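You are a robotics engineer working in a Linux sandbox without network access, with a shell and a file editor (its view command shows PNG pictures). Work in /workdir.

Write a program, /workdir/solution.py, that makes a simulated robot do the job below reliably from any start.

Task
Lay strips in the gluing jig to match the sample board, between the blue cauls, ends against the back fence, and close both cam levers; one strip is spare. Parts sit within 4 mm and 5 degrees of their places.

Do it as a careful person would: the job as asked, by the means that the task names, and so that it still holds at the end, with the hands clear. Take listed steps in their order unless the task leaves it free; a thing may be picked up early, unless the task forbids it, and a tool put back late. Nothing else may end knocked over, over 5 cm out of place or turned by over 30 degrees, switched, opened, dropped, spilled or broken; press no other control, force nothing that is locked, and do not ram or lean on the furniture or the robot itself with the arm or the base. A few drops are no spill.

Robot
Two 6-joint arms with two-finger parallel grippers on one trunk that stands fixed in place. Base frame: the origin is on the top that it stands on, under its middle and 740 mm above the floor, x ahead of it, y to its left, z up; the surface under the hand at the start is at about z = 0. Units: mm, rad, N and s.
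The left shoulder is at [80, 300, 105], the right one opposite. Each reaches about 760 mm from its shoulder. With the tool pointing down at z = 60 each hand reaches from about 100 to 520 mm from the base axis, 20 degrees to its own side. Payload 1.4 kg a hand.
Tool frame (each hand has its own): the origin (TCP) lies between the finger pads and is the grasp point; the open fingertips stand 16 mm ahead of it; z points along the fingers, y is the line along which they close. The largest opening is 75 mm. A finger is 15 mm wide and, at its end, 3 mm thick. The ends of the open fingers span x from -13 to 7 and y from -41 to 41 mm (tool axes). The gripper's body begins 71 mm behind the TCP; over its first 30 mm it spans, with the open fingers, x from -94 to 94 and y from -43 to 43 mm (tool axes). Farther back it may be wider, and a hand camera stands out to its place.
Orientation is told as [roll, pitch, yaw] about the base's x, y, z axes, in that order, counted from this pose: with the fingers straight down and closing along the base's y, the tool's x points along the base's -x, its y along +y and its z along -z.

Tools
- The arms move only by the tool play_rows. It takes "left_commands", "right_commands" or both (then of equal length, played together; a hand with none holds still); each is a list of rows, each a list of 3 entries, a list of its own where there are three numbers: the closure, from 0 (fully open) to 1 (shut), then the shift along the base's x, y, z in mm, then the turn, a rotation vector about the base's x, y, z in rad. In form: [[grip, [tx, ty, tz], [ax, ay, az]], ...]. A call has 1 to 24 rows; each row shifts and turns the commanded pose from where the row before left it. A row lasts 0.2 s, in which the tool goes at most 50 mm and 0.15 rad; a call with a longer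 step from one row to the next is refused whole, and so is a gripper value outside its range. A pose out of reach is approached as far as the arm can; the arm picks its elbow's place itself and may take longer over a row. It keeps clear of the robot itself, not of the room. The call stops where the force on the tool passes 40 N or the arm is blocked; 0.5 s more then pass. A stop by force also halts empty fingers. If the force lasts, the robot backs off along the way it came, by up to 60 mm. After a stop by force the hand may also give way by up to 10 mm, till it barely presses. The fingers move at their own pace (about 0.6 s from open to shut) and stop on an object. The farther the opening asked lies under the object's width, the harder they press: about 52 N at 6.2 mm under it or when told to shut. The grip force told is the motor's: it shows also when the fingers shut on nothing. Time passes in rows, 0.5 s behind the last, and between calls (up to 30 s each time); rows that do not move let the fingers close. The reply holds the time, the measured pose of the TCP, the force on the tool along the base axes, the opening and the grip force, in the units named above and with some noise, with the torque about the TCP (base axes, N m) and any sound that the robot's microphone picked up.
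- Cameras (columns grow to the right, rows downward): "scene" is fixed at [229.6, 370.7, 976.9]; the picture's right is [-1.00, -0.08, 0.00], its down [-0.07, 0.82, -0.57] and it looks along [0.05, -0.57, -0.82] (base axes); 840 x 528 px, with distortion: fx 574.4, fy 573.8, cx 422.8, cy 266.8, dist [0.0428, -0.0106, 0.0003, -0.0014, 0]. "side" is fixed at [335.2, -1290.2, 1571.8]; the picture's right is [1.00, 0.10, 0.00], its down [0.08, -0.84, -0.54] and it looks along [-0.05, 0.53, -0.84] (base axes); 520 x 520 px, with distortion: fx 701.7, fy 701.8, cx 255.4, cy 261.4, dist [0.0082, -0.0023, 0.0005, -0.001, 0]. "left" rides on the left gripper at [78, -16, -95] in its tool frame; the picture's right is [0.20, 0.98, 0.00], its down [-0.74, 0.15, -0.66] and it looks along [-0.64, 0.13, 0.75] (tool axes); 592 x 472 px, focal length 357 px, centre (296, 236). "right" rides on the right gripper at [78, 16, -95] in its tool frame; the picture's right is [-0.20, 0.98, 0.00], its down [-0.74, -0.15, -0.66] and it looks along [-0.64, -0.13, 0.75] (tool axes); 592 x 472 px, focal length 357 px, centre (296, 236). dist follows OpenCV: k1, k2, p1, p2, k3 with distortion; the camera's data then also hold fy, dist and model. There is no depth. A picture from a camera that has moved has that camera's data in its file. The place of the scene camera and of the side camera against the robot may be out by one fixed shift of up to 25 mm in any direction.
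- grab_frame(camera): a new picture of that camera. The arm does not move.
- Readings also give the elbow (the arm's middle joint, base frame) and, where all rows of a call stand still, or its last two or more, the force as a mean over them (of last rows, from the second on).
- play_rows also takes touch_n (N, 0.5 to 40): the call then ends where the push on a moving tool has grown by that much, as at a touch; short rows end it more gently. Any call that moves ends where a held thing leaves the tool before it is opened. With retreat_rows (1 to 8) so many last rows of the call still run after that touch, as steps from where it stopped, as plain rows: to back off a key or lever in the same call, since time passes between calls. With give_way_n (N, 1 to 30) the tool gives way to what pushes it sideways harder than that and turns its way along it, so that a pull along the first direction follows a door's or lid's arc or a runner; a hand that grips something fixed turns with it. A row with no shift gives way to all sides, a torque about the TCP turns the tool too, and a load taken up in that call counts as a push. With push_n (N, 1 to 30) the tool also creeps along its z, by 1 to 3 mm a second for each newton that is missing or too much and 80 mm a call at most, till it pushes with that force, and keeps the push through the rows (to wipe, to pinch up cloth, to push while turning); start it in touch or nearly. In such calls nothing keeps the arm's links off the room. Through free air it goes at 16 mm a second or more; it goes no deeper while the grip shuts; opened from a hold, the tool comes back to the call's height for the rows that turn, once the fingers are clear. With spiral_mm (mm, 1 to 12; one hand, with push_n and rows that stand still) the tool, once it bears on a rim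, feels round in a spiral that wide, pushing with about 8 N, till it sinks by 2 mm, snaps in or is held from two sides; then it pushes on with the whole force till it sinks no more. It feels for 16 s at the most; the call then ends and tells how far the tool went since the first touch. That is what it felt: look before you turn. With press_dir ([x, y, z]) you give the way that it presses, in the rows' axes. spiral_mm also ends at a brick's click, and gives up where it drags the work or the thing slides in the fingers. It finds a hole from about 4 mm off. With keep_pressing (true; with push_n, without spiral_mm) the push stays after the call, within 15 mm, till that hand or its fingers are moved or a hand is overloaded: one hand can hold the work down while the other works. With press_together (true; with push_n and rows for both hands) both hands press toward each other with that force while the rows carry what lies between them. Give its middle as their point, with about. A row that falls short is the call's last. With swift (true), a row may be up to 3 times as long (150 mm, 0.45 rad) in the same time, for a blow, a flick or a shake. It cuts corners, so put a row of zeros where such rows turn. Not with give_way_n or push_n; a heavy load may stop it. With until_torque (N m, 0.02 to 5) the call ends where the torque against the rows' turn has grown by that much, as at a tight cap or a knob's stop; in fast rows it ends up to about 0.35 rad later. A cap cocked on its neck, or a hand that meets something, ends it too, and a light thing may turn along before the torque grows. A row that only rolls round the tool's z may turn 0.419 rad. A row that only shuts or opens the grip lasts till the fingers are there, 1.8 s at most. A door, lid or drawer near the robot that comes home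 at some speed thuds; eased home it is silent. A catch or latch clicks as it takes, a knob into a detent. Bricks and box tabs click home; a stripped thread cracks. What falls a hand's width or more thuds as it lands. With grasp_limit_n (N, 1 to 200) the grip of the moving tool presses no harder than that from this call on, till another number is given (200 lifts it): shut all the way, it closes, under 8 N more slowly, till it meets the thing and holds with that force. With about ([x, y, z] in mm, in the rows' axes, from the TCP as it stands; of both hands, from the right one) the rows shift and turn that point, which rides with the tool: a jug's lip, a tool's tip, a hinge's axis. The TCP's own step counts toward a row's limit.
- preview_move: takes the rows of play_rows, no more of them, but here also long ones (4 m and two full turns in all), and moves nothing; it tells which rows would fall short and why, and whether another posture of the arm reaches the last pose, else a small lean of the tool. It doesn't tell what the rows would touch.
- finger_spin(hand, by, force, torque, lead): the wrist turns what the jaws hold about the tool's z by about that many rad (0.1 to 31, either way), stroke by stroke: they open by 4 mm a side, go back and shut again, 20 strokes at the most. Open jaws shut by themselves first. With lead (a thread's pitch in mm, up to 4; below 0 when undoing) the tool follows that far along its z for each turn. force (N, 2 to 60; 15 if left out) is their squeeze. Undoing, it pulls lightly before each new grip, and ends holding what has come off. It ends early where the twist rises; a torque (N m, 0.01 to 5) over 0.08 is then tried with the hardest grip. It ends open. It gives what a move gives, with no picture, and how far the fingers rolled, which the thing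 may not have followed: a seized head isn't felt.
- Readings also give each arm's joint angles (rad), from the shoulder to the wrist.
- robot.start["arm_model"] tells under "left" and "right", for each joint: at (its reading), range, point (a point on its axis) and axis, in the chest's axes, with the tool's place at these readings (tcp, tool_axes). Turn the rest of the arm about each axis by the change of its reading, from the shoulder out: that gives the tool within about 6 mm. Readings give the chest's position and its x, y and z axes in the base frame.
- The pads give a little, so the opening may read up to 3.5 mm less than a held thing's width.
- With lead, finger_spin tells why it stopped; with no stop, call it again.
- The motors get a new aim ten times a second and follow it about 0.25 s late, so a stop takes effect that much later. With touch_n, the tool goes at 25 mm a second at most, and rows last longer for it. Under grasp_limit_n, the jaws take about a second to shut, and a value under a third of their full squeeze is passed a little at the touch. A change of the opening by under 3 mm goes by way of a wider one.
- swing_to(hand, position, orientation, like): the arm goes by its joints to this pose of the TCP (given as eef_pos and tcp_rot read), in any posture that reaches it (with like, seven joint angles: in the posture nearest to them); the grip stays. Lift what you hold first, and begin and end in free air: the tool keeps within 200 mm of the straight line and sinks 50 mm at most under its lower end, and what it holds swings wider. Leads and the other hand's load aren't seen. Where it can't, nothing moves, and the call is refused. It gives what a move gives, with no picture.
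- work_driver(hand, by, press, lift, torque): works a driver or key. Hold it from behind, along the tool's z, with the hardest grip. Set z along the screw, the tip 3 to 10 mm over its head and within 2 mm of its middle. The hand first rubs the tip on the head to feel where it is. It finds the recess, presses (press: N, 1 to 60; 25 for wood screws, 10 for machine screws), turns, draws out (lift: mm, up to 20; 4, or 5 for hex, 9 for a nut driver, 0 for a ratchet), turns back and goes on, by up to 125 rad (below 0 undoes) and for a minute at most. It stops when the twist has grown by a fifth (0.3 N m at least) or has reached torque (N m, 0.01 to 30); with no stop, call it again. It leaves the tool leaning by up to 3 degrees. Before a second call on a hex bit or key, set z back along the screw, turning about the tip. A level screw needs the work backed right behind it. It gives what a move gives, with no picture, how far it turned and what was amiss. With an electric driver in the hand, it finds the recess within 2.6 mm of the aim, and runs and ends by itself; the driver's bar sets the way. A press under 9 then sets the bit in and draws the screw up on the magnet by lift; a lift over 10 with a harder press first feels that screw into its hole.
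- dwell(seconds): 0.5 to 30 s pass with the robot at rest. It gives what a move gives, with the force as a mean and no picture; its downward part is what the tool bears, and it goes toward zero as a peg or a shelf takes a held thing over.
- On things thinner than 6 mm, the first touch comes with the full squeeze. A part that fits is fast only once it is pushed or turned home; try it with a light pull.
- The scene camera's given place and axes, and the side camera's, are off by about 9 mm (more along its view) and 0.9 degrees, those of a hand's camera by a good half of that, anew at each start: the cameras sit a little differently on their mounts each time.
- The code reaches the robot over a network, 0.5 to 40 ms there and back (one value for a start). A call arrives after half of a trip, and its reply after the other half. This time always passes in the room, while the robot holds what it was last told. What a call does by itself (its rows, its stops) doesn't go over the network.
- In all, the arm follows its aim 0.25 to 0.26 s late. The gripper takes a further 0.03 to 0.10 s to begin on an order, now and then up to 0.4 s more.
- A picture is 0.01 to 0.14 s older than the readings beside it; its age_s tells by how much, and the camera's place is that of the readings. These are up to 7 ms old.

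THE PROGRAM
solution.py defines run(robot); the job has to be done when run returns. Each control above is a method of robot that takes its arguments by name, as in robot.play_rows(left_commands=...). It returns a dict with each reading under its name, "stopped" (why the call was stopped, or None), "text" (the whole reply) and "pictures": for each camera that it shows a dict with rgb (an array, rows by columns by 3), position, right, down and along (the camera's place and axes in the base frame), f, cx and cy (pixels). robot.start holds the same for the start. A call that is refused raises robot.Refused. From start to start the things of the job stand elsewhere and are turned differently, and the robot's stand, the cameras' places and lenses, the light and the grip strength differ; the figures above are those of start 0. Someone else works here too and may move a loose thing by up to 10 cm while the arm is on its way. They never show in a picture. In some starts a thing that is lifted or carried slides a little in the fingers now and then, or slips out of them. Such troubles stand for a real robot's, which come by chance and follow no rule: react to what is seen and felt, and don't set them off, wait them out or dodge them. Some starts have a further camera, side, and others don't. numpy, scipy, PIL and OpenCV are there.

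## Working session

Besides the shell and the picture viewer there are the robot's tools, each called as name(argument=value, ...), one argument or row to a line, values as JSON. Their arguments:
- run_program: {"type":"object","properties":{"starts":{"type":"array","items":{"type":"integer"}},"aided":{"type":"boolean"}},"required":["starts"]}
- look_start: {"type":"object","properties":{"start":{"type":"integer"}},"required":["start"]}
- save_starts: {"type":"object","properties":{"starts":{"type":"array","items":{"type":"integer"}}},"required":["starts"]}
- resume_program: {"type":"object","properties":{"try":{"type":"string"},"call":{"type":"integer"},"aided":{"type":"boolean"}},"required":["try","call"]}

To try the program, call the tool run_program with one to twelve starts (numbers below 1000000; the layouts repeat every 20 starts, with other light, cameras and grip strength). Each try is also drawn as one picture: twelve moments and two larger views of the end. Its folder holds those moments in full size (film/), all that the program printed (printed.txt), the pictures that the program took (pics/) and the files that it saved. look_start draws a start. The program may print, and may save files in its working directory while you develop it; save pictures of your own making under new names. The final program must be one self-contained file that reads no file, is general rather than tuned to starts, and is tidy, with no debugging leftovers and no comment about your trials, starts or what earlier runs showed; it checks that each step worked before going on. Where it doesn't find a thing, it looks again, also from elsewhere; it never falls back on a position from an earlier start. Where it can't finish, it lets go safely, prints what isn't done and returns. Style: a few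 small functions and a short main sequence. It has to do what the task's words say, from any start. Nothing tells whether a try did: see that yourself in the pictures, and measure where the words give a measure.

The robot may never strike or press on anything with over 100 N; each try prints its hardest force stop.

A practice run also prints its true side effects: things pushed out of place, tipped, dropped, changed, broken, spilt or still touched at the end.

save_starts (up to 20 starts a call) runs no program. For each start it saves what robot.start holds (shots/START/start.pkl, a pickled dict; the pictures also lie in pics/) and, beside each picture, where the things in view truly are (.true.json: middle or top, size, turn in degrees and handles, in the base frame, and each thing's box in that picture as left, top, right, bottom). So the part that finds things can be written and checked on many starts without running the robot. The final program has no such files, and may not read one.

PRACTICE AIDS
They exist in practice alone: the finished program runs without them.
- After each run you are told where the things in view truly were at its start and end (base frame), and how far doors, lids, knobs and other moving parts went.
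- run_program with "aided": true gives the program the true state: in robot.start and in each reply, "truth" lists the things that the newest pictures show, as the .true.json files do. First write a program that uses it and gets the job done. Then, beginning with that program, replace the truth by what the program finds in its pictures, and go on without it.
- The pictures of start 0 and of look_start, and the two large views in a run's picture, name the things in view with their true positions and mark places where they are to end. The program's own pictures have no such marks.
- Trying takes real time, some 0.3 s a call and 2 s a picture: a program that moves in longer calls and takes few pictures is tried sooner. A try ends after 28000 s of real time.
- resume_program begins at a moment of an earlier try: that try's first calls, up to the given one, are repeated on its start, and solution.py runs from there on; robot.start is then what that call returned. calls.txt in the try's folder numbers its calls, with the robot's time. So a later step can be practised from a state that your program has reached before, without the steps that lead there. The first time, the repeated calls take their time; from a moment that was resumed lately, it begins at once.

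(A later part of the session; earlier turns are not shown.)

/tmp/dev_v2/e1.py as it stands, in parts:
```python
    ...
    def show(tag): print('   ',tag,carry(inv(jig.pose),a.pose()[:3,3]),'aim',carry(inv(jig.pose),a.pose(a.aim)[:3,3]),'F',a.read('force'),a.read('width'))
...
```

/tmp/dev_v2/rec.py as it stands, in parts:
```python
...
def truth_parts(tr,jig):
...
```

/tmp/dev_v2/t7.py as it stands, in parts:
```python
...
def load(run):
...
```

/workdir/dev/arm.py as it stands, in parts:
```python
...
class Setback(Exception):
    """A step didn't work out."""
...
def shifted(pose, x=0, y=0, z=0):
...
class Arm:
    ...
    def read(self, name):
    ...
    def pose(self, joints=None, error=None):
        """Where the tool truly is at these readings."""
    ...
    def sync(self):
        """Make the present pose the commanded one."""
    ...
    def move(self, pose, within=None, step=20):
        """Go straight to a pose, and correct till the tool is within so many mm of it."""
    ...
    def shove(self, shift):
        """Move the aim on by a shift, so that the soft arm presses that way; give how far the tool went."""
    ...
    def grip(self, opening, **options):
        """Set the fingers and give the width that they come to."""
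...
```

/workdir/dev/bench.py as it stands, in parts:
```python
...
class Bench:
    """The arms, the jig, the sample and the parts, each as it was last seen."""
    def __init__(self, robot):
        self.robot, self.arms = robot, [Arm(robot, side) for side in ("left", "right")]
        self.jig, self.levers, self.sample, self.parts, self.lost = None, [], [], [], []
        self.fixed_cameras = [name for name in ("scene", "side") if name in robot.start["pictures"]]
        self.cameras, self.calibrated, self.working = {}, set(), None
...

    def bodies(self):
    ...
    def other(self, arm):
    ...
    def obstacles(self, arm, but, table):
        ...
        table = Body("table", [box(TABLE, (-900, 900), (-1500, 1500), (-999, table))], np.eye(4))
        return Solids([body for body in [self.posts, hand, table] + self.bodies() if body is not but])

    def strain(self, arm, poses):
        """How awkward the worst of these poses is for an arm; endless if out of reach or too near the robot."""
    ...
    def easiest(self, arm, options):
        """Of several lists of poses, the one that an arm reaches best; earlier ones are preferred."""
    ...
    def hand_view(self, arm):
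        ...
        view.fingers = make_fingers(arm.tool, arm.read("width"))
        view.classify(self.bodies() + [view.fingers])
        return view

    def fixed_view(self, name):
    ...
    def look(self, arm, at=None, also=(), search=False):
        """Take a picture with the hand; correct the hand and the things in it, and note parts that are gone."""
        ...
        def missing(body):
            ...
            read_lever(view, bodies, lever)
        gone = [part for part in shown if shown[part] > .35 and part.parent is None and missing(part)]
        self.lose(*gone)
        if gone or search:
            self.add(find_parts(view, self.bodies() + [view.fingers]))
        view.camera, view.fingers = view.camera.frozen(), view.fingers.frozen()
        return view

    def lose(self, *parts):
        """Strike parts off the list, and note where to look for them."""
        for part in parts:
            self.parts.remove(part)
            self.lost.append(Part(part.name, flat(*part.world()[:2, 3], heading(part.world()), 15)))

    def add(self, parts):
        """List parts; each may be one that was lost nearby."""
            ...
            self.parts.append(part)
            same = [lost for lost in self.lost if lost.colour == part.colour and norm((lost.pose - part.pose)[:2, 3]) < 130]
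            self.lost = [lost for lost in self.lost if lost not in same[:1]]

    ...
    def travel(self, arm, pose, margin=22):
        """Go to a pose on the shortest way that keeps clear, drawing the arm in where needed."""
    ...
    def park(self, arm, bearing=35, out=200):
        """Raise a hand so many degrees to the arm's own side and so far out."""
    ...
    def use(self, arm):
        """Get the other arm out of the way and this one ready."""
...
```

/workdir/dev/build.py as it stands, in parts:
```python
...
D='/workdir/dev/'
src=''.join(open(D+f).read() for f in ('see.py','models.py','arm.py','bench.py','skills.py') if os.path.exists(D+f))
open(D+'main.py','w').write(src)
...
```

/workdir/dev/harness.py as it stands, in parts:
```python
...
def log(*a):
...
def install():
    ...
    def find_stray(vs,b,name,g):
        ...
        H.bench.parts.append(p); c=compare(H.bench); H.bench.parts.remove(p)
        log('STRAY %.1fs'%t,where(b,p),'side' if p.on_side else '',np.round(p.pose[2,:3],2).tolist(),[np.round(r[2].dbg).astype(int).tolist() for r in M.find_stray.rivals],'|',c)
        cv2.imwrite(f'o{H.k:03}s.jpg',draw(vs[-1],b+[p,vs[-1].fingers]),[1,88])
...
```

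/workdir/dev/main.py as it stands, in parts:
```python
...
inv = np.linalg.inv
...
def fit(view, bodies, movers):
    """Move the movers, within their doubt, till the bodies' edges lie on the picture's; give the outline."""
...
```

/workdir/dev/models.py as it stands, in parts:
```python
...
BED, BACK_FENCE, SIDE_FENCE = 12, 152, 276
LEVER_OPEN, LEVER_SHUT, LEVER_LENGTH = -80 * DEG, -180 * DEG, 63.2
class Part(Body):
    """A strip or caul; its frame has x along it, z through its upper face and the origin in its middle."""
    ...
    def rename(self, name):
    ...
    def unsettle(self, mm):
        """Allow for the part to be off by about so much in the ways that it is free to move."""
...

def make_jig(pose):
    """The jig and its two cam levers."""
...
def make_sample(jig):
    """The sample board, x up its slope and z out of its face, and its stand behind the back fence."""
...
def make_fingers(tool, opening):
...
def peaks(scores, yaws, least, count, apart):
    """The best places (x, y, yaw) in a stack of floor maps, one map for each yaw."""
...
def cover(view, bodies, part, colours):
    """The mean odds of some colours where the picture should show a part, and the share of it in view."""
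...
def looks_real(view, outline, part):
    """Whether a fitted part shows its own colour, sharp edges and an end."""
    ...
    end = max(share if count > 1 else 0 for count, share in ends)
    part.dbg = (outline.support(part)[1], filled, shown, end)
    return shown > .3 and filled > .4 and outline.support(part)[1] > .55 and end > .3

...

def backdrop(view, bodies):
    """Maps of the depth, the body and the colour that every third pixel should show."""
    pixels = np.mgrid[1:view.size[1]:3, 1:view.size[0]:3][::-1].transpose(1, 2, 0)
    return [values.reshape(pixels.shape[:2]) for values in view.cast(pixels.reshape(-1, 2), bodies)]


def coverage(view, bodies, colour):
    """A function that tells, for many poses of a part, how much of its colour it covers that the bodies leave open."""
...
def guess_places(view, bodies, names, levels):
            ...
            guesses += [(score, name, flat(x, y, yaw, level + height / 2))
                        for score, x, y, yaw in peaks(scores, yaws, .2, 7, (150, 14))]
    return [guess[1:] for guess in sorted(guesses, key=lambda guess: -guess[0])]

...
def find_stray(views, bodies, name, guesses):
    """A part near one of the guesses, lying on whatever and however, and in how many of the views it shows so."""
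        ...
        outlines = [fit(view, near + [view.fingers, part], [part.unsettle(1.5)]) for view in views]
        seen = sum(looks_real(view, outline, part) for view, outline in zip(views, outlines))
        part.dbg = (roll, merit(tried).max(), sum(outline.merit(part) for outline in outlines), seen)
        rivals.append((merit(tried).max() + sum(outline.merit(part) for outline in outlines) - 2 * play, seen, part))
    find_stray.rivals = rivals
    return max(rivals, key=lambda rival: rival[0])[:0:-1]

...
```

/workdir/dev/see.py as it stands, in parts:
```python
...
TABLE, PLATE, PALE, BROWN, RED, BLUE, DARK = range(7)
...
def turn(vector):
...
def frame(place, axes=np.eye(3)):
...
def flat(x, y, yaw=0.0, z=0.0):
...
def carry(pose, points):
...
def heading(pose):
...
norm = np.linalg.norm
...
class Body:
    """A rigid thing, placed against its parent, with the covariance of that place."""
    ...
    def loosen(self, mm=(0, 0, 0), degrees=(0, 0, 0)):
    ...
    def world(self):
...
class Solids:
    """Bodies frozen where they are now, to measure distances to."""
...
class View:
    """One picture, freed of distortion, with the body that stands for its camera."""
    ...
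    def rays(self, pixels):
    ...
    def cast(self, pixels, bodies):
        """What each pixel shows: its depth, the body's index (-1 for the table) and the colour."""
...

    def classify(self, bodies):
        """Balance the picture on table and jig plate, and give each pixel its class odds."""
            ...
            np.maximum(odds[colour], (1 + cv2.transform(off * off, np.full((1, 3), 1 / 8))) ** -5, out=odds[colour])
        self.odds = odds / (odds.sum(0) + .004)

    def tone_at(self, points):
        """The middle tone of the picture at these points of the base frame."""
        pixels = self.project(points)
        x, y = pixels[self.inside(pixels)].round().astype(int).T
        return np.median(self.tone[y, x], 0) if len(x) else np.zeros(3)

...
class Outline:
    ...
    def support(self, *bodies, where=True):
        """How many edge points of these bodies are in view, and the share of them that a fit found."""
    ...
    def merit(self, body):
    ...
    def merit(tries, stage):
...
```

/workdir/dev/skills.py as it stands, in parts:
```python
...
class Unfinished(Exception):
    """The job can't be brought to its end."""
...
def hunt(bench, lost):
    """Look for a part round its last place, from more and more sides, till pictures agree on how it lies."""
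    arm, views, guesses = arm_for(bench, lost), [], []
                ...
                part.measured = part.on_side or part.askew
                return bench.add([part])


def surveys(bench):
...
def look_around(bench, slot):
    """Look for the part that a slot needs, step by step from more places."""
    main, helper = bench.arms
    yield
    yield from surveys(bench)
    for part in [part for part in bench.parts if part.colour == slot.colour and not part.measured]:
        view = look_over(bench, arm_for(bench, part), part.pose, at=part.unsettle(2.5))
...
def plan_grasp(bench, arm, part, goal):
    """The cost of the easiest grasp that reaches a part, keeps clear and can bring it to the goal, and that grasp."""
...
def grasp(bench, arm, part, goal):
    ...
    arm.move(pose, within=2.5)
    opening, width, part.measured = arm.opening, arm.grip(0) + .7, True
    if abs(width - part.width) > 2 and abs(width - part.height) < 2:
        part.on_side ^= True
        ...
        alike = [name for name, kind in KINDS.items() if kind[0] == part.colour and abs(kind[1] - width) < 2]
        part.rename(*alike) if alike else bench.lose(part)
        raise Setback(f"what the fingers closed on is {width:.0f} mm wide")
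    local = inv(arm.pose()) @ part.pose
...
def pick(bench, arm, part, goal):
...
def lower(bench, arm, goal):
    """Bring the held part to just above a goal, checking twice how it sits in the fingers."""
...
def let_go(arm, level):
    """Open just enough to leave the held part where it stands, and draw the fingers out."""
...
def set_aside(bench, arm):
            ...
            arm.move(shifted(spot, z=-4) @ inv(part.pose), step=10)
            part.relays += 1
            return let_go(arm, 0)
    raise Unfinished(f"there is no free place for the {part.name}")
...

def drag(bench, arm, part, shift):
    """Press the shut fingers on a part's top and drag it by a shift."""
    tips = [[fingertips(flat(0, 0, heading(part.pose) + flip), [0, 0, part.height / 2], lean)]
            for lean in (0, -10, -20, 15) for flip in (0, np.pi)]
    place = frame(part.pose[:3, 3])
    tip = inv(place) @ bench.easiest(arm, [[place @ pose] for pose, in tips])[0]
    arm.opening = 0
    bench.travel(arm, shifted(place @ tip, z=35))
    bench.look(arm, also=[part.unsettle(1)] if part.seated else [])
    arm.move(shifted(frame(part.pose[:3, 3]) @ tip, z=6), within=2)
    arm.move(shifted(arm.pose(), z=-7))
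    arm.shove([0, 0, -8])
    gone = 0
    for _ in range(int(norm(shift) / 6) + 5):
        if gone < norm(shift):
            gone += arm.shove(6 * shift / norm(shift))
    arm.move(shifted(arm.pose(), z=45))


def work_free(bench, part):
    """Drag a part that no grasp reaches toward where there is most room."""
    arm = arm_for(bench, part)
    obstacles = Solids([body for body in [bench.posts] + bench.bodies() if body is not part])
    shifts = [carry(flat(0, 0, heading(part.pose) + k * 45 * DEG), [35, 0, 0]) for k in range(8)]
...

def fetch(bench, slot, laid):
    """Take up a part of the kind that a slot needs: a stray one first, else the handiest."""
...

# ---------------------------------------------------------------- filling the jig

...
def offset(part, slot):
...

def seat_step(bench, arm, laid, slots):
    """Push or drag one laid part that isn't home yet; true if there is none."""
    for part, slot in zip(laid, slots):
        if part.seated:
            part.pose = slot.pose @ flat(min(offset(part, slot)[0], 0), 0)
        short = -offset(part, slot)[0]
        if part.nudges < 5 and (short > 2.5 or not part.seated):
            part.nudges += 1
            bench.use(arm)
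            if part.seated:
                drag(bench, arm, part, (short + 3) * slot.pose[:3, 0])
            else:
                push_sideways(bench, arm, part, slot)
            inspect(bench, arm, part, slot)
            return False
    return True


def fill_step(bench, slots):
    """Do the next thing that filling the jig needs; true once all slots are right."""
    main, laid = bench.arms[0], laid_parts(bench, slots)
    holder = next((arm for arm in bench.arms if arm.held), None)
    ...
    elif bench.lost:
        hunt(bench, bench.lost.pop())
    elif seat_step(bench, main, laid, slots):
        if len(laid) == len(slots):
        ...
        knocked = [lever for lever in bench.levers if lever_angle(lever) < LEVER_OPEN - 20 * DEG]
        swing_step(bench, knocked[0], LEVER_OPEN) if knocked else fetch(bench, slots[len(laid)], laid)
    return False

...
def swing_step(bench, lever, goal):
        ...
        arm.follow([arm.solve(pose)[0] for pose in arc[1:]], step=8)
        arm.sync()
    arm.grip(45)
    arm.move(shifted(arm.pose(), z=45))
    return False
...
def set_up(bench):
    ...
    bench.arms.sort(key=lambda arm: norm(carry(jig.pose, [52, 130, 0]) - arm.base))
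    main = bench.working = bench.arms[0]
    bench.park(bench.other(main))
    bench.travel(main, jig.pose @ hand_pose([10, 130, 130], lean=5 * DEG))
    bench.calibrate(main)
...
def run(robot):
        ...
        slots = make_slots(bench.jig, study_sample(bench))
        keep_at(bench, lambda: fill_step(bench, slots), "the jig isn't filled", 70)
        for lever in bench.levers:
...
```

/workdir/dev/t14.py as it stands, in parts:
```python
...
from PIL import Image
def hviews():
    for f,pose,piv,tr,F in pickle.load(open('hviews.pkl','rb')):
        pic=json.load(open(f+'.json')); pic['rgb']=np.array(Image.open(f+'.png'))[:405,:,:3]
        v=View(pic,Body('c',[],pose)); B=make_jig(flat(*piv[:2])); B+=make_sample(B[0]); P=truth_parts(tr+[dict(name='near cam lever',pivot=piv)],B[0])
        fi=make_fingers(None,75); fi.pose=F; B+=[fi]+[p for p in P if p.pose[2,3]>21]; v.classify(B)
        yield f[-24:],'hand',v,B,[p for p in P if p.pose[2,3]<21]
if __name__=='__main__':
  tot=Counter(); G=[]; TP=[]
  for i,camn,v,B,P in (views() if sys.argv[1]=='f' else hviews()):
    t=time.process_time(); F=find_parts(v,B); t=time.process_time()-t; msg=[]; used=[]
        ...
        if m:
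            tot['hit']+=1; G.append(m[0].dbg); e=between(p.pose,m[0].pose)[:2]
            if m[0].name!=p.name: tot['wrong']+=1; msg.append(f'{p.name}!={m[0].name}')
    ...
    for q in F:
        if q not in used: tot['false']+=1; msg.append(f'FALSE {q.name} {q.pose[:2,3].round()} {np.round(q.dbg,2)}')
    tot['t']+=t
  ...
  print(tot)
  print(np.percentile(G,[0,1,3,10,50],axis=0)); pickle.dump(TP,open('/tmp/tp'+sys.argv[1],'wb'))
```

```bash
cd /workdir/dev && cat > mkviews19.py <<'EOF'
import os; os.environ['OMP_NUM_THREADS']='1'
from rec import *
import json,glob,sys
from PIL import Image
out=[]
for d in sorted(glob.glob('/workdir/runs/01[689]_start*')):
    if not os.path.exists(d+'/log.pkl'): continue
    L=pickle.load(open(d+'/log.pkl','rb')); piv=None; last=None; k=0; files=iter(sorted((f[:-4] for f in glob.glob(d+'/pics/*.png') if '/000_' not in f),key=lambda f:int(f.split('/')[-1].split('_')[0]))); why=Counter()
    for i,(n,kw,r) in enumerate(L):
        for t in r.get('truth') or []:
            if t['name']=='near cam lever': piv=t['pivot']
        if n!='grab_frame': last=r; continue
        cam=kw['camera']; f=next(files,None)
        if f is None: break
        assert f.endswith(cam)
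        if cam in('scene','side') or piv is None or last is None or last[cam+'_width']<74: continue
        T=r['truth']
        if not any('maple' in t['name'] and t['centre'][2]<12 for t in T): why['nomaple']+=1; continue
        if any(t.get('tilt',0)>2 for t in T if 'sample' not in t['name']) or any(t.get('now',0)>6 for t in T) or k>=14: why['tilt']+=1; continue
        pic=json.load(open(f+'.json')); pic['rgb']=np.array(Image.open(f+'.png'))[:405,:,:3]
        axes=Rotation.from_matrix(np.transpose([pic[k] for k in('right','down','along')])).as_matrix()
        c=Body('c',[],frame(pic['position'],axes)); v=View(pic,c); B=make_jig(flat(*piv[:2])); B+=make_sample(B[0])
        P=truth_parts(r['truth']+[dict(name='near cam lever',pivot=piv)],B[0])
        s=1 if cam=='right' else -1
        mount=frame([77.5,16.4*s,-95],Rotation.from_matrix(np.transpose([[-.203*s,.979,0],[-.738,-.153*s,-.657],[-.643,-.133*s,.754]])).as_matrix())
        F=make_fingers(Body('t',[],inv(mount),c),75); v.classify(B+P+[F])
        if max(cover(v,B+P+[F],p,[])[1] for p in P if p.name=='maple' and p.pose[2,3]<12)<.4: why['hid']+=1; continue
        for mm,dg in((9,3),(4,1.5),(2,.7)): c.doubt*=0; o=fit(v,B+P+[F],[c.loosen([mm]*3,[dg]*3)])
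        n_,sh=o.support(*B,*P)
        if sh>.55 and n_>60: out.append((f,c.pose,piv,r['truth'],F.world())); k+=1
        else: why['fit']+=1
    print(d,k,dict(why),flush=True)
pickle.dump(out,open('hviews19.pkl','wb'))
EOF
time python3 mkviews19.py
```

```text
/workdir/runs/016_start0 5 {'hid': 4, 'fit': 1}
/workdir/runs/016_start1 9 {'hid': 5, 'tilt': 1, 'nomaple': 2}
/workdir/runs/016_start2 8 {'hid': 5, 'fit': 1, 'nomaple': 1}
/workdir/runs/016_start6 11 {'hid': 2, 'nomaple': 42}
/workdir/runs/018_start0 7 {'hid': 4, 'nomaple': 6}
/workdir/runs/018_start16 7 {'hid': 11}
/workdir/runs/018_start2 8 {'hid': 3, 'tilt': 11}
/workdir/runs/018_start3 8 {'hid': 4, 'tilt': 11}
/workdir/runs/018_start6 6 {'hid': 5, 'nomaple': 6}
/workdir/runs/018_start8 11 {'hid': 7}
/workdir/runs/019_start1 14 {'hid': 2, 'tilt': 122}
/workdir/runs/019_start10 6 {'hid': 7, 'tilt': 37, 'nomaple': 10}
/workdir/runs/019_start14 5 {'hid': 7, 'tilt': 14, 'nomaple': 15}
/workdir/runs/019_start16 14 {'hid': 8, 'tilt': 30}
/workdir/runs/019_start3 2 {'hid': 3, 'tilt': 28}
/workdir/runs/019_start8 9 {'hid': 2, 'tilt': 9, 'nomaple': 9}
real	4m3.571s
user	3m35.110s
sys	0m1.970s
```

```bash
cd /workdir/dev && sed -i "s#def hviews():#def hviews(name='hviews.pkl'):#; s#open('hviews.pkl','rb')#open(name,'rb')#; s#hviews()):#hviews('hviews19.pkl' if sys.argv[1]=='m' else 'hviews.pkl')):#" t14.py && cat > t17.py <<'EOF'
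from t14 import *
rows=[]
for i,c,v,B,P in hviews('hviews19.pkl'):
    A=B+P; d,own,col=backdrop(v,A); odds=v.odds[:,1::3,1::3]; tone=v.tone[1::3,1::3]
    px=np.mgrid[1:v.size[1]:3,1:v.size[0]:3][::-1].transpose(1,2,0).reshape(-1,2)
    g=(v.camera.world()[:3,3]+v.rays(px)*d.reshape(-1,1)).reshape(*d.shape,3)
    tab=(cv2.erode((own==-1).astype(np.uint8),np.ones((5,5)))>0)&(abs(g[...,0]-350)<300)&(abs(g[...,1])<750)
    lvl=np.median((v.raw_tone-v.tone)[...,2])
    for p in P:
        if p.name=='maple' and cover(v,A,p,[])[1]>.4:
            m=cv2.erode((own==A.index(p)).astype(np.uint8),np.ones((2,2)))>0
            if m.sum()<30: continue
            rows.append((odds[PALE][m].mean(),i,lvl,odds[:,m].mean(1)[:4],np.median(tone[m],0),odds[:,tab].mean(1)[:4]))
rows.sort(key=lambda r:r[0])
for r in rows[:30]+rows[30::12]: print(r[1][-22:],'%.2f'%r[2],*r[3:])
print(len(rows))
EOF
python3 t17.py
```

```text
_start1/pics/124_right 5.07 [0.21 0.59 0.06 0.04] [ 0.04 -0.02  0.48] [0.76 0.06 0.01 0.02]
_start1/pics/129_right 5.02 [0.13 0.67 0.06 0.05] [ 0.06 -0.03  0.45] [0.78 0.05 0.01 0.01]
_start1/pics/194_right 5.04 [0.13 0.65 0.08 0.05] [ 0.06 -0.02  0.45] [0.77 0.05 0.01 0.01]
_start1/pics/133_right 5.16 [0.21 0.47 0.08 0.09] [ 0.07 -0.01  0.3 ] [0.82 0.03 0.   0.01]
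_start1/pics/131_right 4.92 [0.08 0.59 0.15 0.08] [ 0.07 -0.01  0.56] [0.69 0.09 0.01 0.02]
_start1/pics/126_right 4.90 [0.07 0.61 0.16 0.07] [ 0.06 -0.01  0.59] [0.64 0.12 0.02 0.02]
8_start3/pics/273_left 4.94 [0.3  0.13 0.2  0.07] [-0.02 -0.03  0.55] [0.81 0.05 0.01 0.01]
_start3/pics/060_right 5.03 [0.09 0.39 0.23 0.16] [0.11 0.06 0.28] [0.75 0.03 0.   0.03]
_start3/pics/070_right 5.03 [0.09 0.39 0.23 0.16] [0.11 0.06 0.28] [0.75 0.03 0.   0.03]
_start1/pics/135_right 4.77 [0.06 0.56 0.24 0.06] [0.06 0.   0.71] [0.53 0.13 0.02 0.02]
_start2/pics/136_right 5.00 [0.27 0.22 0.28 0.08] [0.04 0.06 0.53] [0.72 0.07 0.01 0.02]
8_start3/pics/191_left 5.10 [0.11 0.27 0.29 0.14] [0.12 0.09 0.29] [0.83 0.04 0.   0.01]
8_start3/pics/190_left 5.07 [0.1  0.25 0.31 0.14] [0.12 0.09 0.29] [0.84 0.04 0.   0.01]
_start2/pics/031_right 4.90 [0.1  0.22 0.32 0.18] [0.11 0.12 0.1 ] [0.72 0.07 0.01 0.02]
_start2/pics/052_right 4.90 [0.09 0.2  0.36 0.18] [0.11 0.12 0.13] [0.72 0.07 0.01 0.02]
_start1/pics/062_right 4.95 [0.05 0.4  0.36 0.1 ] [0.11 0.06 0.46] [0.72 0.05 0.01 0.04]
8_start3/pics/191_left 5.10 [0.15 0.14 0.37 0.19] [0.14 0.14 0.15] [0.83 0.04 0.   0.01]
8_start3/pics/190_left 5.07 [0.07 0.17 0.41 0.2 ] [0.15 0.14 0.16] [0.84 0.04 0.   0.01]
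_start2/pics/104_right 4.97 [0.09 0.28 0.43 0.1 ] [0.07 0.06 0.52] [0.71 0.07 0.01 0.02]
_start16/pics/337_left 4.67 [0.   0.07 0.45 0.44] [ 0.24  0.25 -0.02] [0.75 0.09 0.02 0.02]
_start2/pics/017_right 4.83 [0.08 0.21 0.46 0.13] [0.1  0.11 0.29] [0.75 0.07 0.01 0.02]
_start2/pics/016_right 4.82 [0.07 0.22 0.46 0.13] [0.1 0.1 0.3] [0.74 0.07 0.01 0.02]
8_start3/pics/194_left 5.02 [0.05 0.2  0.47 0.16] [0.1  0.1  0.39] [0.83 0.03 0.01 0.01]
_start1/pics/086_right 4.76 [0.03 0.38 0.47 0.05] [0.09 0.05 0.73] [0.55 0.15 0.03 0.05]
8_start3/pics/273_left 4.94 [0.04 0.27 0.48 0.12] [0.11 0.06 0.46] [0.81 0.05 0.01 0.01]
_start2/pics/061_right 4.85 [0.1  0.25 0.48 0.07] [0.05 0.05 0.66] [0.76 0.07 0.01 0.02]
_start16/pics/340_left 4.72 [0.   0.03 0.49 0.45] [ 0.26  0.28 -0.16] [0.78 0.05 0.01 0.01]
_start2/pics/057_right 4.81 [0.05 0.19 0.5  0.14] [0.11 0.1  0.3 ] [0.75 0.08 0.01 0.02]
_start14/pics/063_left 4.71 [0.08 0.12 0.51 0.16] [0.13 0.12 0.16] [0.76 0.03 0.   0.01]
_start1/pics/057_right 4.79 [0.02 0.06 0.52 0.12] [0.16 0.11 0.38] [0.85 0.03 0.   0.01]
_start2/pics/055_right 4.82 [0.06 0.13 0.52 0.16] [0.12 0.13 0.22] [0.75 0.08 0.01 0.02]
_start8/pics/011_right 4.55 [0.01 0.04 0.59 0.17] [0.16 0.11 0.24] [0.81 0.04 0.   0.01]
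_start1/pics/068_right 4.66 [0.02 0.06 0.66 0.17] [0.15 0.12 0.3 ] [0.85 0.03 0.   0.01]
8_start8/pics/338_left 4.91 [0.01 0.02 0.72 0.12] [0.17 0.17 0.13] [0.84 0.03 0.   0.01]
_start1/pics/108_right 4.93 [0.01 0.01 0.75 0.15] [ 0.21  0.23 -0.21] [0.77 0.09 0.01 0.02]
_start0/pics/015_right 4.57 [0.01 0.02 0.79 0.13] [0.16 0.13 0.42] [0.78 0.05 0.01 0.02]
_start16/pics/603_left 4.43 [0.   0.01 0.82 0.12] [0.19 0.17 0.34] [0.83 0.04 0.   0.01]
_start8/pics/308_right 4.63 [0.   0.01 0.83 0.11] [0.19 0.17 0.27] [0.72 0.03 0.   0.01]
_start16/pics/233_left 4.57 [0.   0.03 0.85 0.08] [0.15 0.12 0.6 ] [0.81 0.04 0.   0.01]
_start16/pics/062_left 4.55 [0.   0.02 0.88 0.06] [0.14 0.1  0.77] [0.77 0.06 0.01 0.02]
147
```

```bash
cd /workdir/dev && mkdir -p /tmp/dev_v3 && cp see.py models.py arm.py bench.py skills.py harness.py /tmp/dev_v3/ && cat > /tmp/p4.py <<'EOF'
import re
def sub(f,a,b,n=1):
    s=open(f).read(); assert s.count(a)>=1,(f,a); assert n!=1 or s.count(a)==1,(f,a,s.count(a)); open(f,'w').write(s.replace(a,b))
# --- colours
sub('see.py','''        self.odds = odds / (odds.sum(0) + .004)
''','''        self.odds = odds / (odds.sum(0) + .004)

    def allow_glare(self, bodies):
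        """Count white as pale wood away from the jig's plate: in glare, maple looks like it."""
        plate = cv2.dilate((self.backdrop(bodies)[2] == PLATE).astype(np.uint8), np.ones((13, 13)))
        self.odds[PALE] += self.odds[PLATE] * (1 - cv2.resize(plate, tuple(self.size)))
''')
sub('see.py','''    def classify(self, bodies):''','''    def backdrop(self, bodies):
        """Maps of the depth, the body and the colour that every third pixel should show."""
        pixels = np.mgrid[1:self.size[1]:3, 1:self.size[0]:3][::-1].transpose(1, 2, 0)
        return [values.reshape(pixels.shape[:2]) for values in self.cast(pixels.reshape(-1, 2), bodies)]

    def classify(self, bodies):''')
sub('models.py','''def backdrop(view, bodies):
    """Maps of the depth, the body and the colour that every third pixel should show."""
    pixels = np.mgrid[1:view.size[1]:3, 1:view.size[0]:3][::-1].transpose(1, 2, 0)
    return [values.reshape(pixels.shape[:2]) for values in view.cast(pixels.reshape(-1, 2), bodies)]


''','')
sub('models.py','backdrop(view, bodies)','view.backdrop(bodies)',2)
sub('bench.py','''        view.classify(self.bodies() + [view.fingers])
''','''        view.classify(self.bodies() + [view.fingers])
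        view.allow_glare(self.bodies())
''')
# --- phantoms
sub('models.py','''    part.dbg = (outline.support(part)[1], filled, shown, end)
''','')
sub('models.py','''for score, x, y, yaw in peaks(scores, yaws, .2, 7, (150, 14))]''','''for score, x, y, yaw in peaks(scores, yaws, .2, 7, (150, 14))
                        if 20 < x < 720 and abs(y) < 800]''')
sub('models.py','''        seen = sum(looks_real(view, outline, part) for view, outline in zip(views, outlines))
        part.dbg = (roll, merit(tried).max(), sum(outline.merit(part) for outline in outlines), seen)
''','''        seen = sum(looks_real(view, outline, part) and covered(part, part.pose[None])[0] > 8
                   for view, outline, covered in zip(views, outlines, covers))
''')
sub('models.py','''    find_stray.rivals = rivals
''','')
sub('harness.py','''[np.round(r[2].dbg).astype(int).tolist() for r in M.find_stray.rivals],''',"'seen',seen,")
sub('bench.py','''        gone = [part for part in shown if shown[part] > .35 and part.parent is None and missing(part)]
        self.lose(*gone)
        if gone or search:
''','''        gone = [part for part in shown if shown[part] > .35 and part.parent is None and missing(part)
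                and norm((part.pose - view.camera.world())[:3, 3]) < 380]
        self.parts = [part for part in self.parts if part not in gone]
        if at in gone:
            self.lose(at)
        if gone or search:
''')
sub('bench.py','''    def lose(self, *parts):
        """Strike parts off the list, and note where to look for them."""
        for part in parts:
            self.parts.remove(part)
            self.lost.append(Part(part.name, flat(*part.world()[:2, 3], heading(part.world()), 15)))
''','''    def lose(self, part):
        """Strike a part off the list, and note where to look for it."""
        self.parts = [other for other in self.parts if other is not part]
        self.lost.append(Part(part.name, flat(*part.world()[:2, 3], heading(part.world()), 15)))
''')
sub('bench.py','''        self.jig, self.levers, self.sample, self.parts, self.lost = None, [], [], [], []
''','''        self.jig, self.levers, self.sample, self.parts = None, [], [], []
        self.lost, self.not_found = [], []
''')
sub('skills.py','''        if part not in bench.parts or view.outline.support(part)[1] < .35 \\
                or cover(view, view.outline.bodies, part, [part.colour])[0] < .25:
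            bench.lose(*{part} & set(bench.parts))
            raise Setback(f"the {part.name} isn't where it was")
''','''        filled = cover(view, view.outline.bodies, part, [part.colour])[0]
        if part in bench.parts and (view.outline.support(part)[1] < .35 or filled < .2):
            bench.lose(part)
        if part not in bench.parts:
            raise Setback(f"the {part.name} isn't where it was")
''')
sub('skills.py','''                return bench.add([part])
''','''                return bench.add([part])
    bench.not_found.append(lost)
''')
# --- other hand
sub('bench.py','''        return Solids([body for body in [self.posts, hand, table] + self.bodies() if body is not but])
''','''        hands = [] if self.working is other else [hand]  # a working hand is parked before this arm moves
        return Solids([body for body in [self.posts, table] + hands + self.bodies() if body is not but])
''')
sub('skills.py','''    main = bench.working = bench.arms[0]
    bench.park(bench.other(main))
''','''    main, helper = bench.arms
    bench.park(helper)
    bench.working = main
''')
# --- grasp
sub('skills.py','''    opening, width, part.measured = arm.opening, arm.grip(0) + .7, True
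''','''    opening, slant = arm.opening, abs(pose[:3, 2] @ part.pose[:3, 1])
    if slant > .25 and part.height < 30:  # slanting fingers must sink as they close, or the upper one passes over
        arm.move(frame(-14 * slant * part.pose[:3, 2]) @ pose)
        arm.grip(min(part.width + 14, opening - 3))
    width, part.measured = arm.grip(0) + .7, True
''')
sub('skills.py','''        part.rename(*alike) if alike else bench.lose(part)
''','''        if alike:
            part.rename(*alike)
        else:
            bench.lose(part)
''')
sub('skills.py','''            part.relays += 1
''','''            arm.sync()
            part.relays += 1
''')
# --- drag
s=open('skills.py').read()
a=s.index('def drag('); b=s.index('def work_free(')
s=s[:a]+'''def drag(bench, arm, part, shift):
    """Press the shut fingers on a part's top and drag it by a shift."""
    yaws = heading(part.pose), heading(part.pose) + np.pi, np.arctan2(*(part.pose[:3, 3] - arm.base)[1::-1])
    tips = [[fingertips(frame(carry(part.pose, [along, 0, part.height / 2]), turn([0, 0, yaw])), [lean / 8, 0, 0], lean)]
            for along in (0, 70, -70) for lean in (0, -10, -20, 15, 30, 45) for yaw in yaws]
    tip, = bench.easiest(arm, tips)
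    if bench.strain(arm, [tip]) == np.inf:
        raise Unfinished(f"the {part.name} is out of reach")
    arm.opening, before = 0, part.pose
    bench.travel(arm, shifted(tip, z=35))
    bench.look(arm, also=[part.unsettle(1)] if part.seated else [])
    tip = shifted(tip, *(part.pose - before)[:3, 3])
    arm.move(shifted(tip, z=7), within=2)
    arm.move(shifted(tip, z=-5))
    gone = 0
    for _ in range(int(norm(shift) / 8) + 10):
        if gone < norm(shift):
            gone += arm.shove(8 * shift / norm(shift))
    arm.sync()
    arm.move(shifted(arm.pose(), z=45))


'''+s[b:]
a=s.index('def fetch('); b=s.index('# ---------------------------------------------------------------- filling the jig')
s=s[:a]+'''def candidates(bench, slot, laid):
    """The free parts of a slot's kind; if some lie astray, those alone."""
    parts = [part for part in bench.parts if part.name == slot.name and part not in laid
             and not any(near(part, lost, 30) for lost in bench.not_found)]
    return [part for part in parts if part.askew or part.pose[2, 3] > part.height / 2 + 5] or parts


def plan_fetch(bench, slot, parts):
    """The cost, arm, part and goal of the handiest way to fetch one of these parts."""
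    main, helper = bench.arms
    best = np.inf, None, parts[0], None
    for direct, part in product((True, False), parts):
        arm, detour = main if direct != part.on_side else helper, 0 if direct else 9 + 30 * part.relays
        goal = slot.pose if direct and arm is main else None
        if detour < best[0]:
            best = min(best, (plan_grasp(bench, arm, part, goal)[0] + detour, arm, part, goal), key=lambda plan: plan[0])
    return best


def fetch(bench, slot, laid):
    """Take up a part of the kind that a slot needs, or drag one to where it can be taken."""
    for _ in look_around(bench, slot):
        parts = candidates(bench, slot, laid)
        if parts:
            cost, arm, part, goal = plan_fetch(bench, slot, parts)
            part.seated = False
            return pick(bench, arm, part, goal) if cost < np.inf else work_free(bench, part)
    bench.not_found, bench.searches = [], bench.searches + 1
    if bench.searches > 2:
        raise Unfinished(f"no {slot.name} was found")


'''+s[b:]
a=s.index('def seat_step('); b=s.index('def fill_step(')
s=s[:a]+'''def seat_step(bench, arm, laid, slots):
    """Push or drag one laid part that isn't home yet; true if there is none."""
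    ends = [offset(part, slot)[0] for part, slot in zip(laid, slots)]
    for part, slot, end in zip(laid, slots, ends):
        part.seated |= part is not laid[-1]
        if part.seated:
            part.pose = slot.pose @ flat(min(end, 2), 0)
        short = np.clip(np.median(ends), -2, 1) - end
        if part.nudges < 6 and (short > 2.7 or not part.seated):
            part.nudges += 1
            bench.use(arm)
            if part.seated:
                drag(bench, arm, part, (short + 4) * slot.pose[:3, 0])
            else:
                push_sideways(bench, arm, part, slot)
            inspect(bench, arm, part, slot)
            return False
    return True


'''+s[b:]
s=s.replace('''        swing_step(bench, knocked[0], LEVER_OPEN) if knocked else fetch(bench, slots[len(laid)], laid)
''','''        if knocked:
            swing_step(bench, knocked[0], LEVER_OPEN)
        else:
            fetch(bench, slots[len(laid)], laid)
''').replace('''"the jig isn't filled", 70)''','''"the jig isn't filled", 130)''')
open('skills.py','w').write(s)
sub('bench.py','self.lost, self.not_found = [], []','self.lost, self.not_found, self.searches = [], [], 0')
sub('bench.py','''            same = [lost for lost in self.lost if lost.colour == part.colour and norm((lost.pose - part.pose)[:2, 3]) < 130]
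''','''            same = [lost for lost in self.lost if near(part, lost, 130)]
''')
sub('models.py','''def make_jig(pose):''','''def near(part, other, mm):
    """Whether two parts may be the same one, by their colour and place."""
    return part.colour == other.colour and norm((part.pose - other.pose)[:2, 3]) < mm


def make_jig(pose):''')
EOF
python3 /tmp/p4.py && grep -n "\bnear\b" see.py models.py bench.py skills.py | grep -v '"""' | cut -c1-170
```

```text
see.py:166:                near = np.arange(len(rays))
see.py:170:                    near = near[np.all((pixels >= corners.min(0)) & (pixels <= corners.max(0)), 1)]
see.py:171:                slope = rays[near] @ pose[:3, :3] @ shape.planes[:, :3].T + 1e-12
see.py:174:                hit = (enter > 0) & (enter < np.where(slope > 0, meet, 1e9).min(1)) & (enter < depth[near])
see.py:175:                depth[near[hit]], owner[near[hit]], colour[near[hit]] = enter[hit], index, shape.colour
models.py:16:# The jig's frame has its origin under the near cam's pivot, x toward the back fence, y toward the side fence.
models.py:57:def near(part, other, mm):
models.py:288:        part, near = Part(name, pose).loosen((12, 4, 0), (0, 0, 2)), around(bodies + found, pose)
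models.py:289:        if Solids(near).clearance(carry(pose, AXIS * .8 - [0, 0, 4])) > 4 \
models.py:290:                and looks_real(view, fit(view, near + [part], [part]), part):
models.py:291:            identify(view, near, part)
models.py:339:        near = around(bodies, part.pose)
models.py:340:        outlines = [fit(view, near + [view.fingers, part], [part.unsettle(1.5)]) for view in views]
bench.py:147:            same = [lost for lost in self.lost if near(part, lost, 130)]
skills.py:293:             and not any(near(part, lost, 30) for lost in bench.not_found)]
```

```bash
cd /workdir/dev && cat > /tmp/p5.py <<'EOF'
exec(open('/tmp/p4.py').read().split('# --- colours')[0])
sub('models.py','def near(part, other, mm):','def may_be(part, other, mm):')
sub('bench.py','if near(part, lost, 130)','if may_be(part, lost, 130)')
sub('skills.py','any(near(part, lost, 30)','any(may_be(part, lost, 30)')
sub('skills.py','''                return bench.add([part])
    bench.not_found.append(lost)
''','''                bench.add([part])
                return True
    return False
''')
sub('skills.py','''        hunt(bench, bench.lost.pop())
''','''        lost = bench.lost.pop()
        if not hunt(bench, lost):
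            bench.not_found.append(lost)
''')
sub('skills.py','''    """Look for a part round its last place, from more and more sides, till pictures agree on how it lies."""''','''    """Look for a part round its last place, from more and more sides; true once pictures agree on how it lies."""''')
sub('t14.py',"v.classify(B)\n        yield f","v.classify(B); v.allow_glare(B)\n        yield f")
sub('t14.py',"G.append(m[0].dbg); ","")
sub('t14.py'," {np.round(q.dbg,2)}","")
sub('t14.py',"  print(np.percentile(G,[0,1,3,10,50],axis=0)); pickle.dump(TP,open('/tmp/tp'+sys.argv[1],'wb'))","")
EOF
python3 /tmp/p5.py && cat > shorts.py <<'EOF'
"""dev: lays every third part short of the fence, to practise the drag; then drags far parts"""
import harness
from harness import *
rng=np.random.default_rng(os.getpid()); S=dict(n=0)
def run(robot):
    lay=M.lay
    def short(bench,arm,slot):
        S['n']+=1
        if S['n']%3!=1: return lay(bench,arm,slot)
        part=arm.held; bench.use(arm); d=rng.uniform(7,20); log('SHORT',round(d))
        lower(bench,arm,slot.pose@flat(-d,-slot.gap)); arm.move(slot.pose@flat(-d,-slot.gap,0,-2)@inv(part.pose),step=8)
        let_go(arm,BED); arm.grip(0); bench.look(arm,at=part)
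    M.lay=short
    harness.run(robot)
EOF
cat > fartest.py <<'EOF'
"""dev: far grasps and drags"""
import harness
from harness import *
def main(robot):
    b=Bench(robot); set_up(b); slots=make_slots(b.jig,study_sample(b)); a=b.arms[0]
    def step(f,*args):
        try: f(*args)
        except (Setback,Unfinished) as e:
            log('SETBACK',e); recover(b)
    def tidy():
        while b.lost: step(M.hunt,b,b.lost.pop())
    def far(): 
        P=[p for p in b.parts if p.width<25 and 'walnut' not in p.name and norm(p.pose[:3,3]-a.base)<610]
        return max(P,key=lambda p:norm(p.pose[:3,3]-a.base))
    for k in range(3):
        p=far(); spot=p.pose; step(M.pick,b,a,p,None)
        if a.held:
            log('HELD',p.name,np.round(p.pose[:3,3]))
            if k<2: step(M.set_aside,b,a)
            else:
                # put it back a little farther out
                a.move(shifted(a.pose(),z=-30)); a.move(shifted(a.pose(),z=-28)); step(M.let_go,a,0); b.lose(p)
        tidy()
    for k in range(2):
        step(M.work_free,b,far()); tidy()
    withdraw(b)
def run(robot): harness.run(robot,main)
EOF
python3 build.py shorts && (python3 t14.py m > /tmp/m.txt 2>&1 &) ; python3 t14.py f | tail -15
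```

```text
1682 lines
10 | side | miss padauk(0.81,0.95) | miss wide walnut(0.61,1.00) | FALSE wide walnut [379.  22.]
11 | scene | maple off [-31.  -0.] | narrow walnut!=cherry | narrow walnut off [ 0. -8.]
11 | side | wide walnut!=cherry | narrow walnut!=wide walnut | narrow walnut off [-0. -6.] | wide walnut!=cherry | narrow walnut!=wide walnut | narrow walnut off [-0. -6.]
12 | side | miss maple(0.56,0.95) | miss padauk(0.61,1.00) | maple off [-55.  -1.] | maple off [-55.  -1.]
13 | scene | miss padauk(0.98,1.00) | miss maple(0.67,1.00) | padauk off [-33.   0.] | miss maple(0.74,1.00) | miss caul(0.99,1.00) | miss narrow walnut(0.78,0.91) | FALSE maple [568. -29.]
14 | scene | miss maple(0.61,1.00) | FALSE maple [109. -95.]
14 | side | caul off [-39.   1.] | miss padauk(0.64,0.91) | caul off [-39.   1.]
15 | scene | miss padauk(0.69,1.00)
15 | side | miss wide walnut(0.61,1.00) | miss padauk(0.83,1.00) | miss wide walnut(0.61,1.00)
16 | scene | miss wide walnut(0.55,1.00) | miss padauk(0.56,1.00) | miss cherry(0.68,1.00) | miss caul(0.69,1.00)
16 | side | miss maple(0.79,0.75)
17 | side | miss padauk(0.63,1.00) | caul off [49. -0.] | narrow walnut off [40.  0.] | caul off [49. -0.] | narrow walnut off [40.  0.]
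18 | scene | miss caul(0.74,1.00)
19 | side | miss padauk(0.58,1.00) | miss cherry(0.63,1.00) | narrow walnut off [41. -0.] | narrow walnut off [41. -0.]
Counter({'hit': 535, 't': 309.27979773000015, 'miss': 41, 'off': 27, 'wrong': 7, 'false': 5})
```

```bash
sleep 120; cat /tmp/m.txt | cut -c1-220
```

```text
16_start0/pics/016_right | hand | miss cherry(0.90,0.53) | miss padauk(0.99,0.63)
16_start0/pics/059_right | hand | miss maple(0.78,0.85)
16_start0/pics/136_right | hand | miss maple(0.88,0.70)
16_start1/pics/016_right | hand | miss maple(0.65,0.91)
16_start1/pics/062_right | hand | miss padauk(0.98,0.76) | miss maple(0.76,0.59)
16_start1/pics/108_right | hand | miss maple(0.79,0.67) | miss padauk(0.88,0.68)
16_start1/pics/400_right | hand | wide walnut off [19.  0.]
16_start1/pics/417_right | hand | miss wide walnut(0.74,0.79)
16_start1/pics/428_right | hand | wide walnut off [17.  0.]
16_start2/pics/017_right | hand | miss narrow walnut(0.86,0.66)
16_start2/pics/061_right | hand | wide walnut off [16.  0.] | padauk off [-48.  -0.] | miss maple(0.75,0.62)
16_start2/pics/283_right | hand | miss padauk(0.78,0.65) | miss wide walnut(0.66,0.88)
016_start6/pics/010_left | hand | miss maple(0.82,0.54)
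016_start6/pics/011_left | hand | miss maple(0.82,0.54)
016_start6/pics/012_left | hand | miss maple(0.82,0.54)
016_start6/pics/065_left | hand | miss padauk(0.90,0.52)
016_start6/pics/105_left | hand | miss padauk(0.94,0.77)
016_start6/pics/145_left | hand | miss maple(0.79,0.71)
18_start0/pics/015_right | hand | miss cherry(0.89,0.53) | miss padauk(0.99,0.64)
18_start0/pics/056_right | hand | miss maple(0.79,0.88)
18_start0/pics/103_right | hand | miss padauk(0.99,0.71)
18_start0/pics/148_right | hand | miss maple(0.88,0.71)
18_start16/pics/015_left | hand | miss maple(0.87,0.81)
18_start16/pics/057_left | hand | miss padauk(0.89,0.70)
18_start16/pics/114_left | hand | miss maple(0.89,0.78) | miss padauk(0.99,0.62)
18_start16/pics/233_left | hand | miss padauk(0.77,0.53) | miss narrow walnut(0.67,0.81)
8_start16/pics/396_right | hand | miss padauk(0.97,0.99) | miss caul(0.99,0.68)
8_start16/pics/397_right | hand | miss padauk(0.97,0.99) | miss caul(0.99,0.68)
18_start2/pics/016_right | hand | miss narrow walnut(0.86,0.67)
18_start2/pics/038_right | hand | miss padauk(0.98,0.61) | miss maple(0.76,0.59)
18_start2/pics/055_right | hand | miss padauk(0.98,0.59)
18_start2/pics/057_right | hand | miss padauk(0.98,0.58) | miss maple(0.72,0.51) | miss narrow walnut(0.83,0.77)
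18_start2/pics/099_right | hand | miss padauk(0.74,0.76) | miss maple(0.73,1.00) | miss narrow walnut(0.67,0.62)
18_start3/pics/060_right | hand | miss padauk(0.77,0.66) | miss maple(0.68,0.66) | miss narrow walnut(0.94,0.53)
018_start3/pics/190_left | hand | miss caul(0.99,0.74) | miss maple(0.58,0.57) | miss padauk(0.96,0.78) | miss wide walnut(0.59,0.64)
018_start3/pics/191_left | hand | caul off [43. -0.] | miss padauk(0.95,0.78) | miss wide walnut(0.60,0.64)
018_start3/pics/194_left | hand | miss maple(0.66,0.91)
018_start3/pics/246_left | hand | miss caul(0.99,0.59)
018_start6/pics/060_left | hand | miss padauk(0.91,0.56)
018_start6/pics/117_left | hand | miss padauk(0.95,0.77)
018_start6/pics/164_left | hand | miss maple(0.80,0.57)
18_start8/pics/010_right | hand | miss maple(0.59,0.76)
18_start8/pics/011_right | hand | miss maple(0.59,0.76)
18_start8/pics/018_right | hand | miss cherry(0.92,0.68) | miss padauk(0.96,0.66) | miss wide walnut(0.85,0.79)
18_start8/pics/058_right | hand | miss maple(0.81,0.63)
18_start8/pics/131_right | hand | miss maple(0.77,0.82) | FALSE maple [340. 349.]
18_start8/pics/254_right | hand | miss maple(0.91,0.80) | miss caul(0.93,0.82)
018_start8/pics/337_left | hand | miss maple(0.71,0.72)
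018_start8/pics/338_left | hand | miss maple(0.71,0.72)
19_start1/pics/025_right | hand | miss maple(0.69,0.94) | miss wide walnut(0.80,0.79)
19_start1/pics/057_right | hand | miss maple(0.72,0.80) | miss maple(0.59,0.92) | wide walnut off [-17.  -1.]
19_start1/pics/060_right | hand | miss maple(0.63,0.76) | miss padauk(0.90,0.81)
19_start1/pics/062_right | hand | miss maple(0.82,0.64) | miss padauk(0.98,0.56)
19_start1/pics/065_right | hand | miss maple(0.82,0.72) | miss padauk(0.95,0.88)
19_start1/pics/068_right | hand | miss maple(0.82,0.74) | padauk off [-35.   0.] | FALSE maple [509.  37.]
19_start1/pics/086_right | hand | miss padauk(0.97,0.74) | miss maple(0.85,0.58)
19_start1/pics/126_right | hand | miss narrow walnut(0.82,0.55)
19_start1/pics/129_right | hand | miss narrow walnut(0.82,0.51)
19_start1/pics/131_right | hand | padauk off [-37.   1.] | caul off [-54.  -0.] | narrow walnut off [-45.  -0.]
19_start1/pics/133_right | hand | miss padauk(0.95,0.90)
9_start10/pics/024_right | hand | miss maple(0.73,0.69)
19_start10/pics/057_left | hand | miss cherry(0.85,0.67) | padauk off [43.  0.] | miss maple(0.76,0.78)
19_start10/pics/058_left | hand | miss cherry(0.86,0.67) | padauk off [43.  0.] | miss maple(0.76,0.78)
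9_start10/pics/100_right | hand | miss maple(0.84,0.72) | miss narrow walnut(0.96,0.56)
19_start14/pics/023_left | hand | miss wide walnut(0.79,0.74)
19_start14/pics/063_left | hand | padauk off [-39.   0.]
19_start14/pics/108_left | hand | miss padauk(0.94,0.72)
19_start14/pics/330_left | hand | miss wide walnut(0.78,0.64) | miss maple(0.61,0.84)
```

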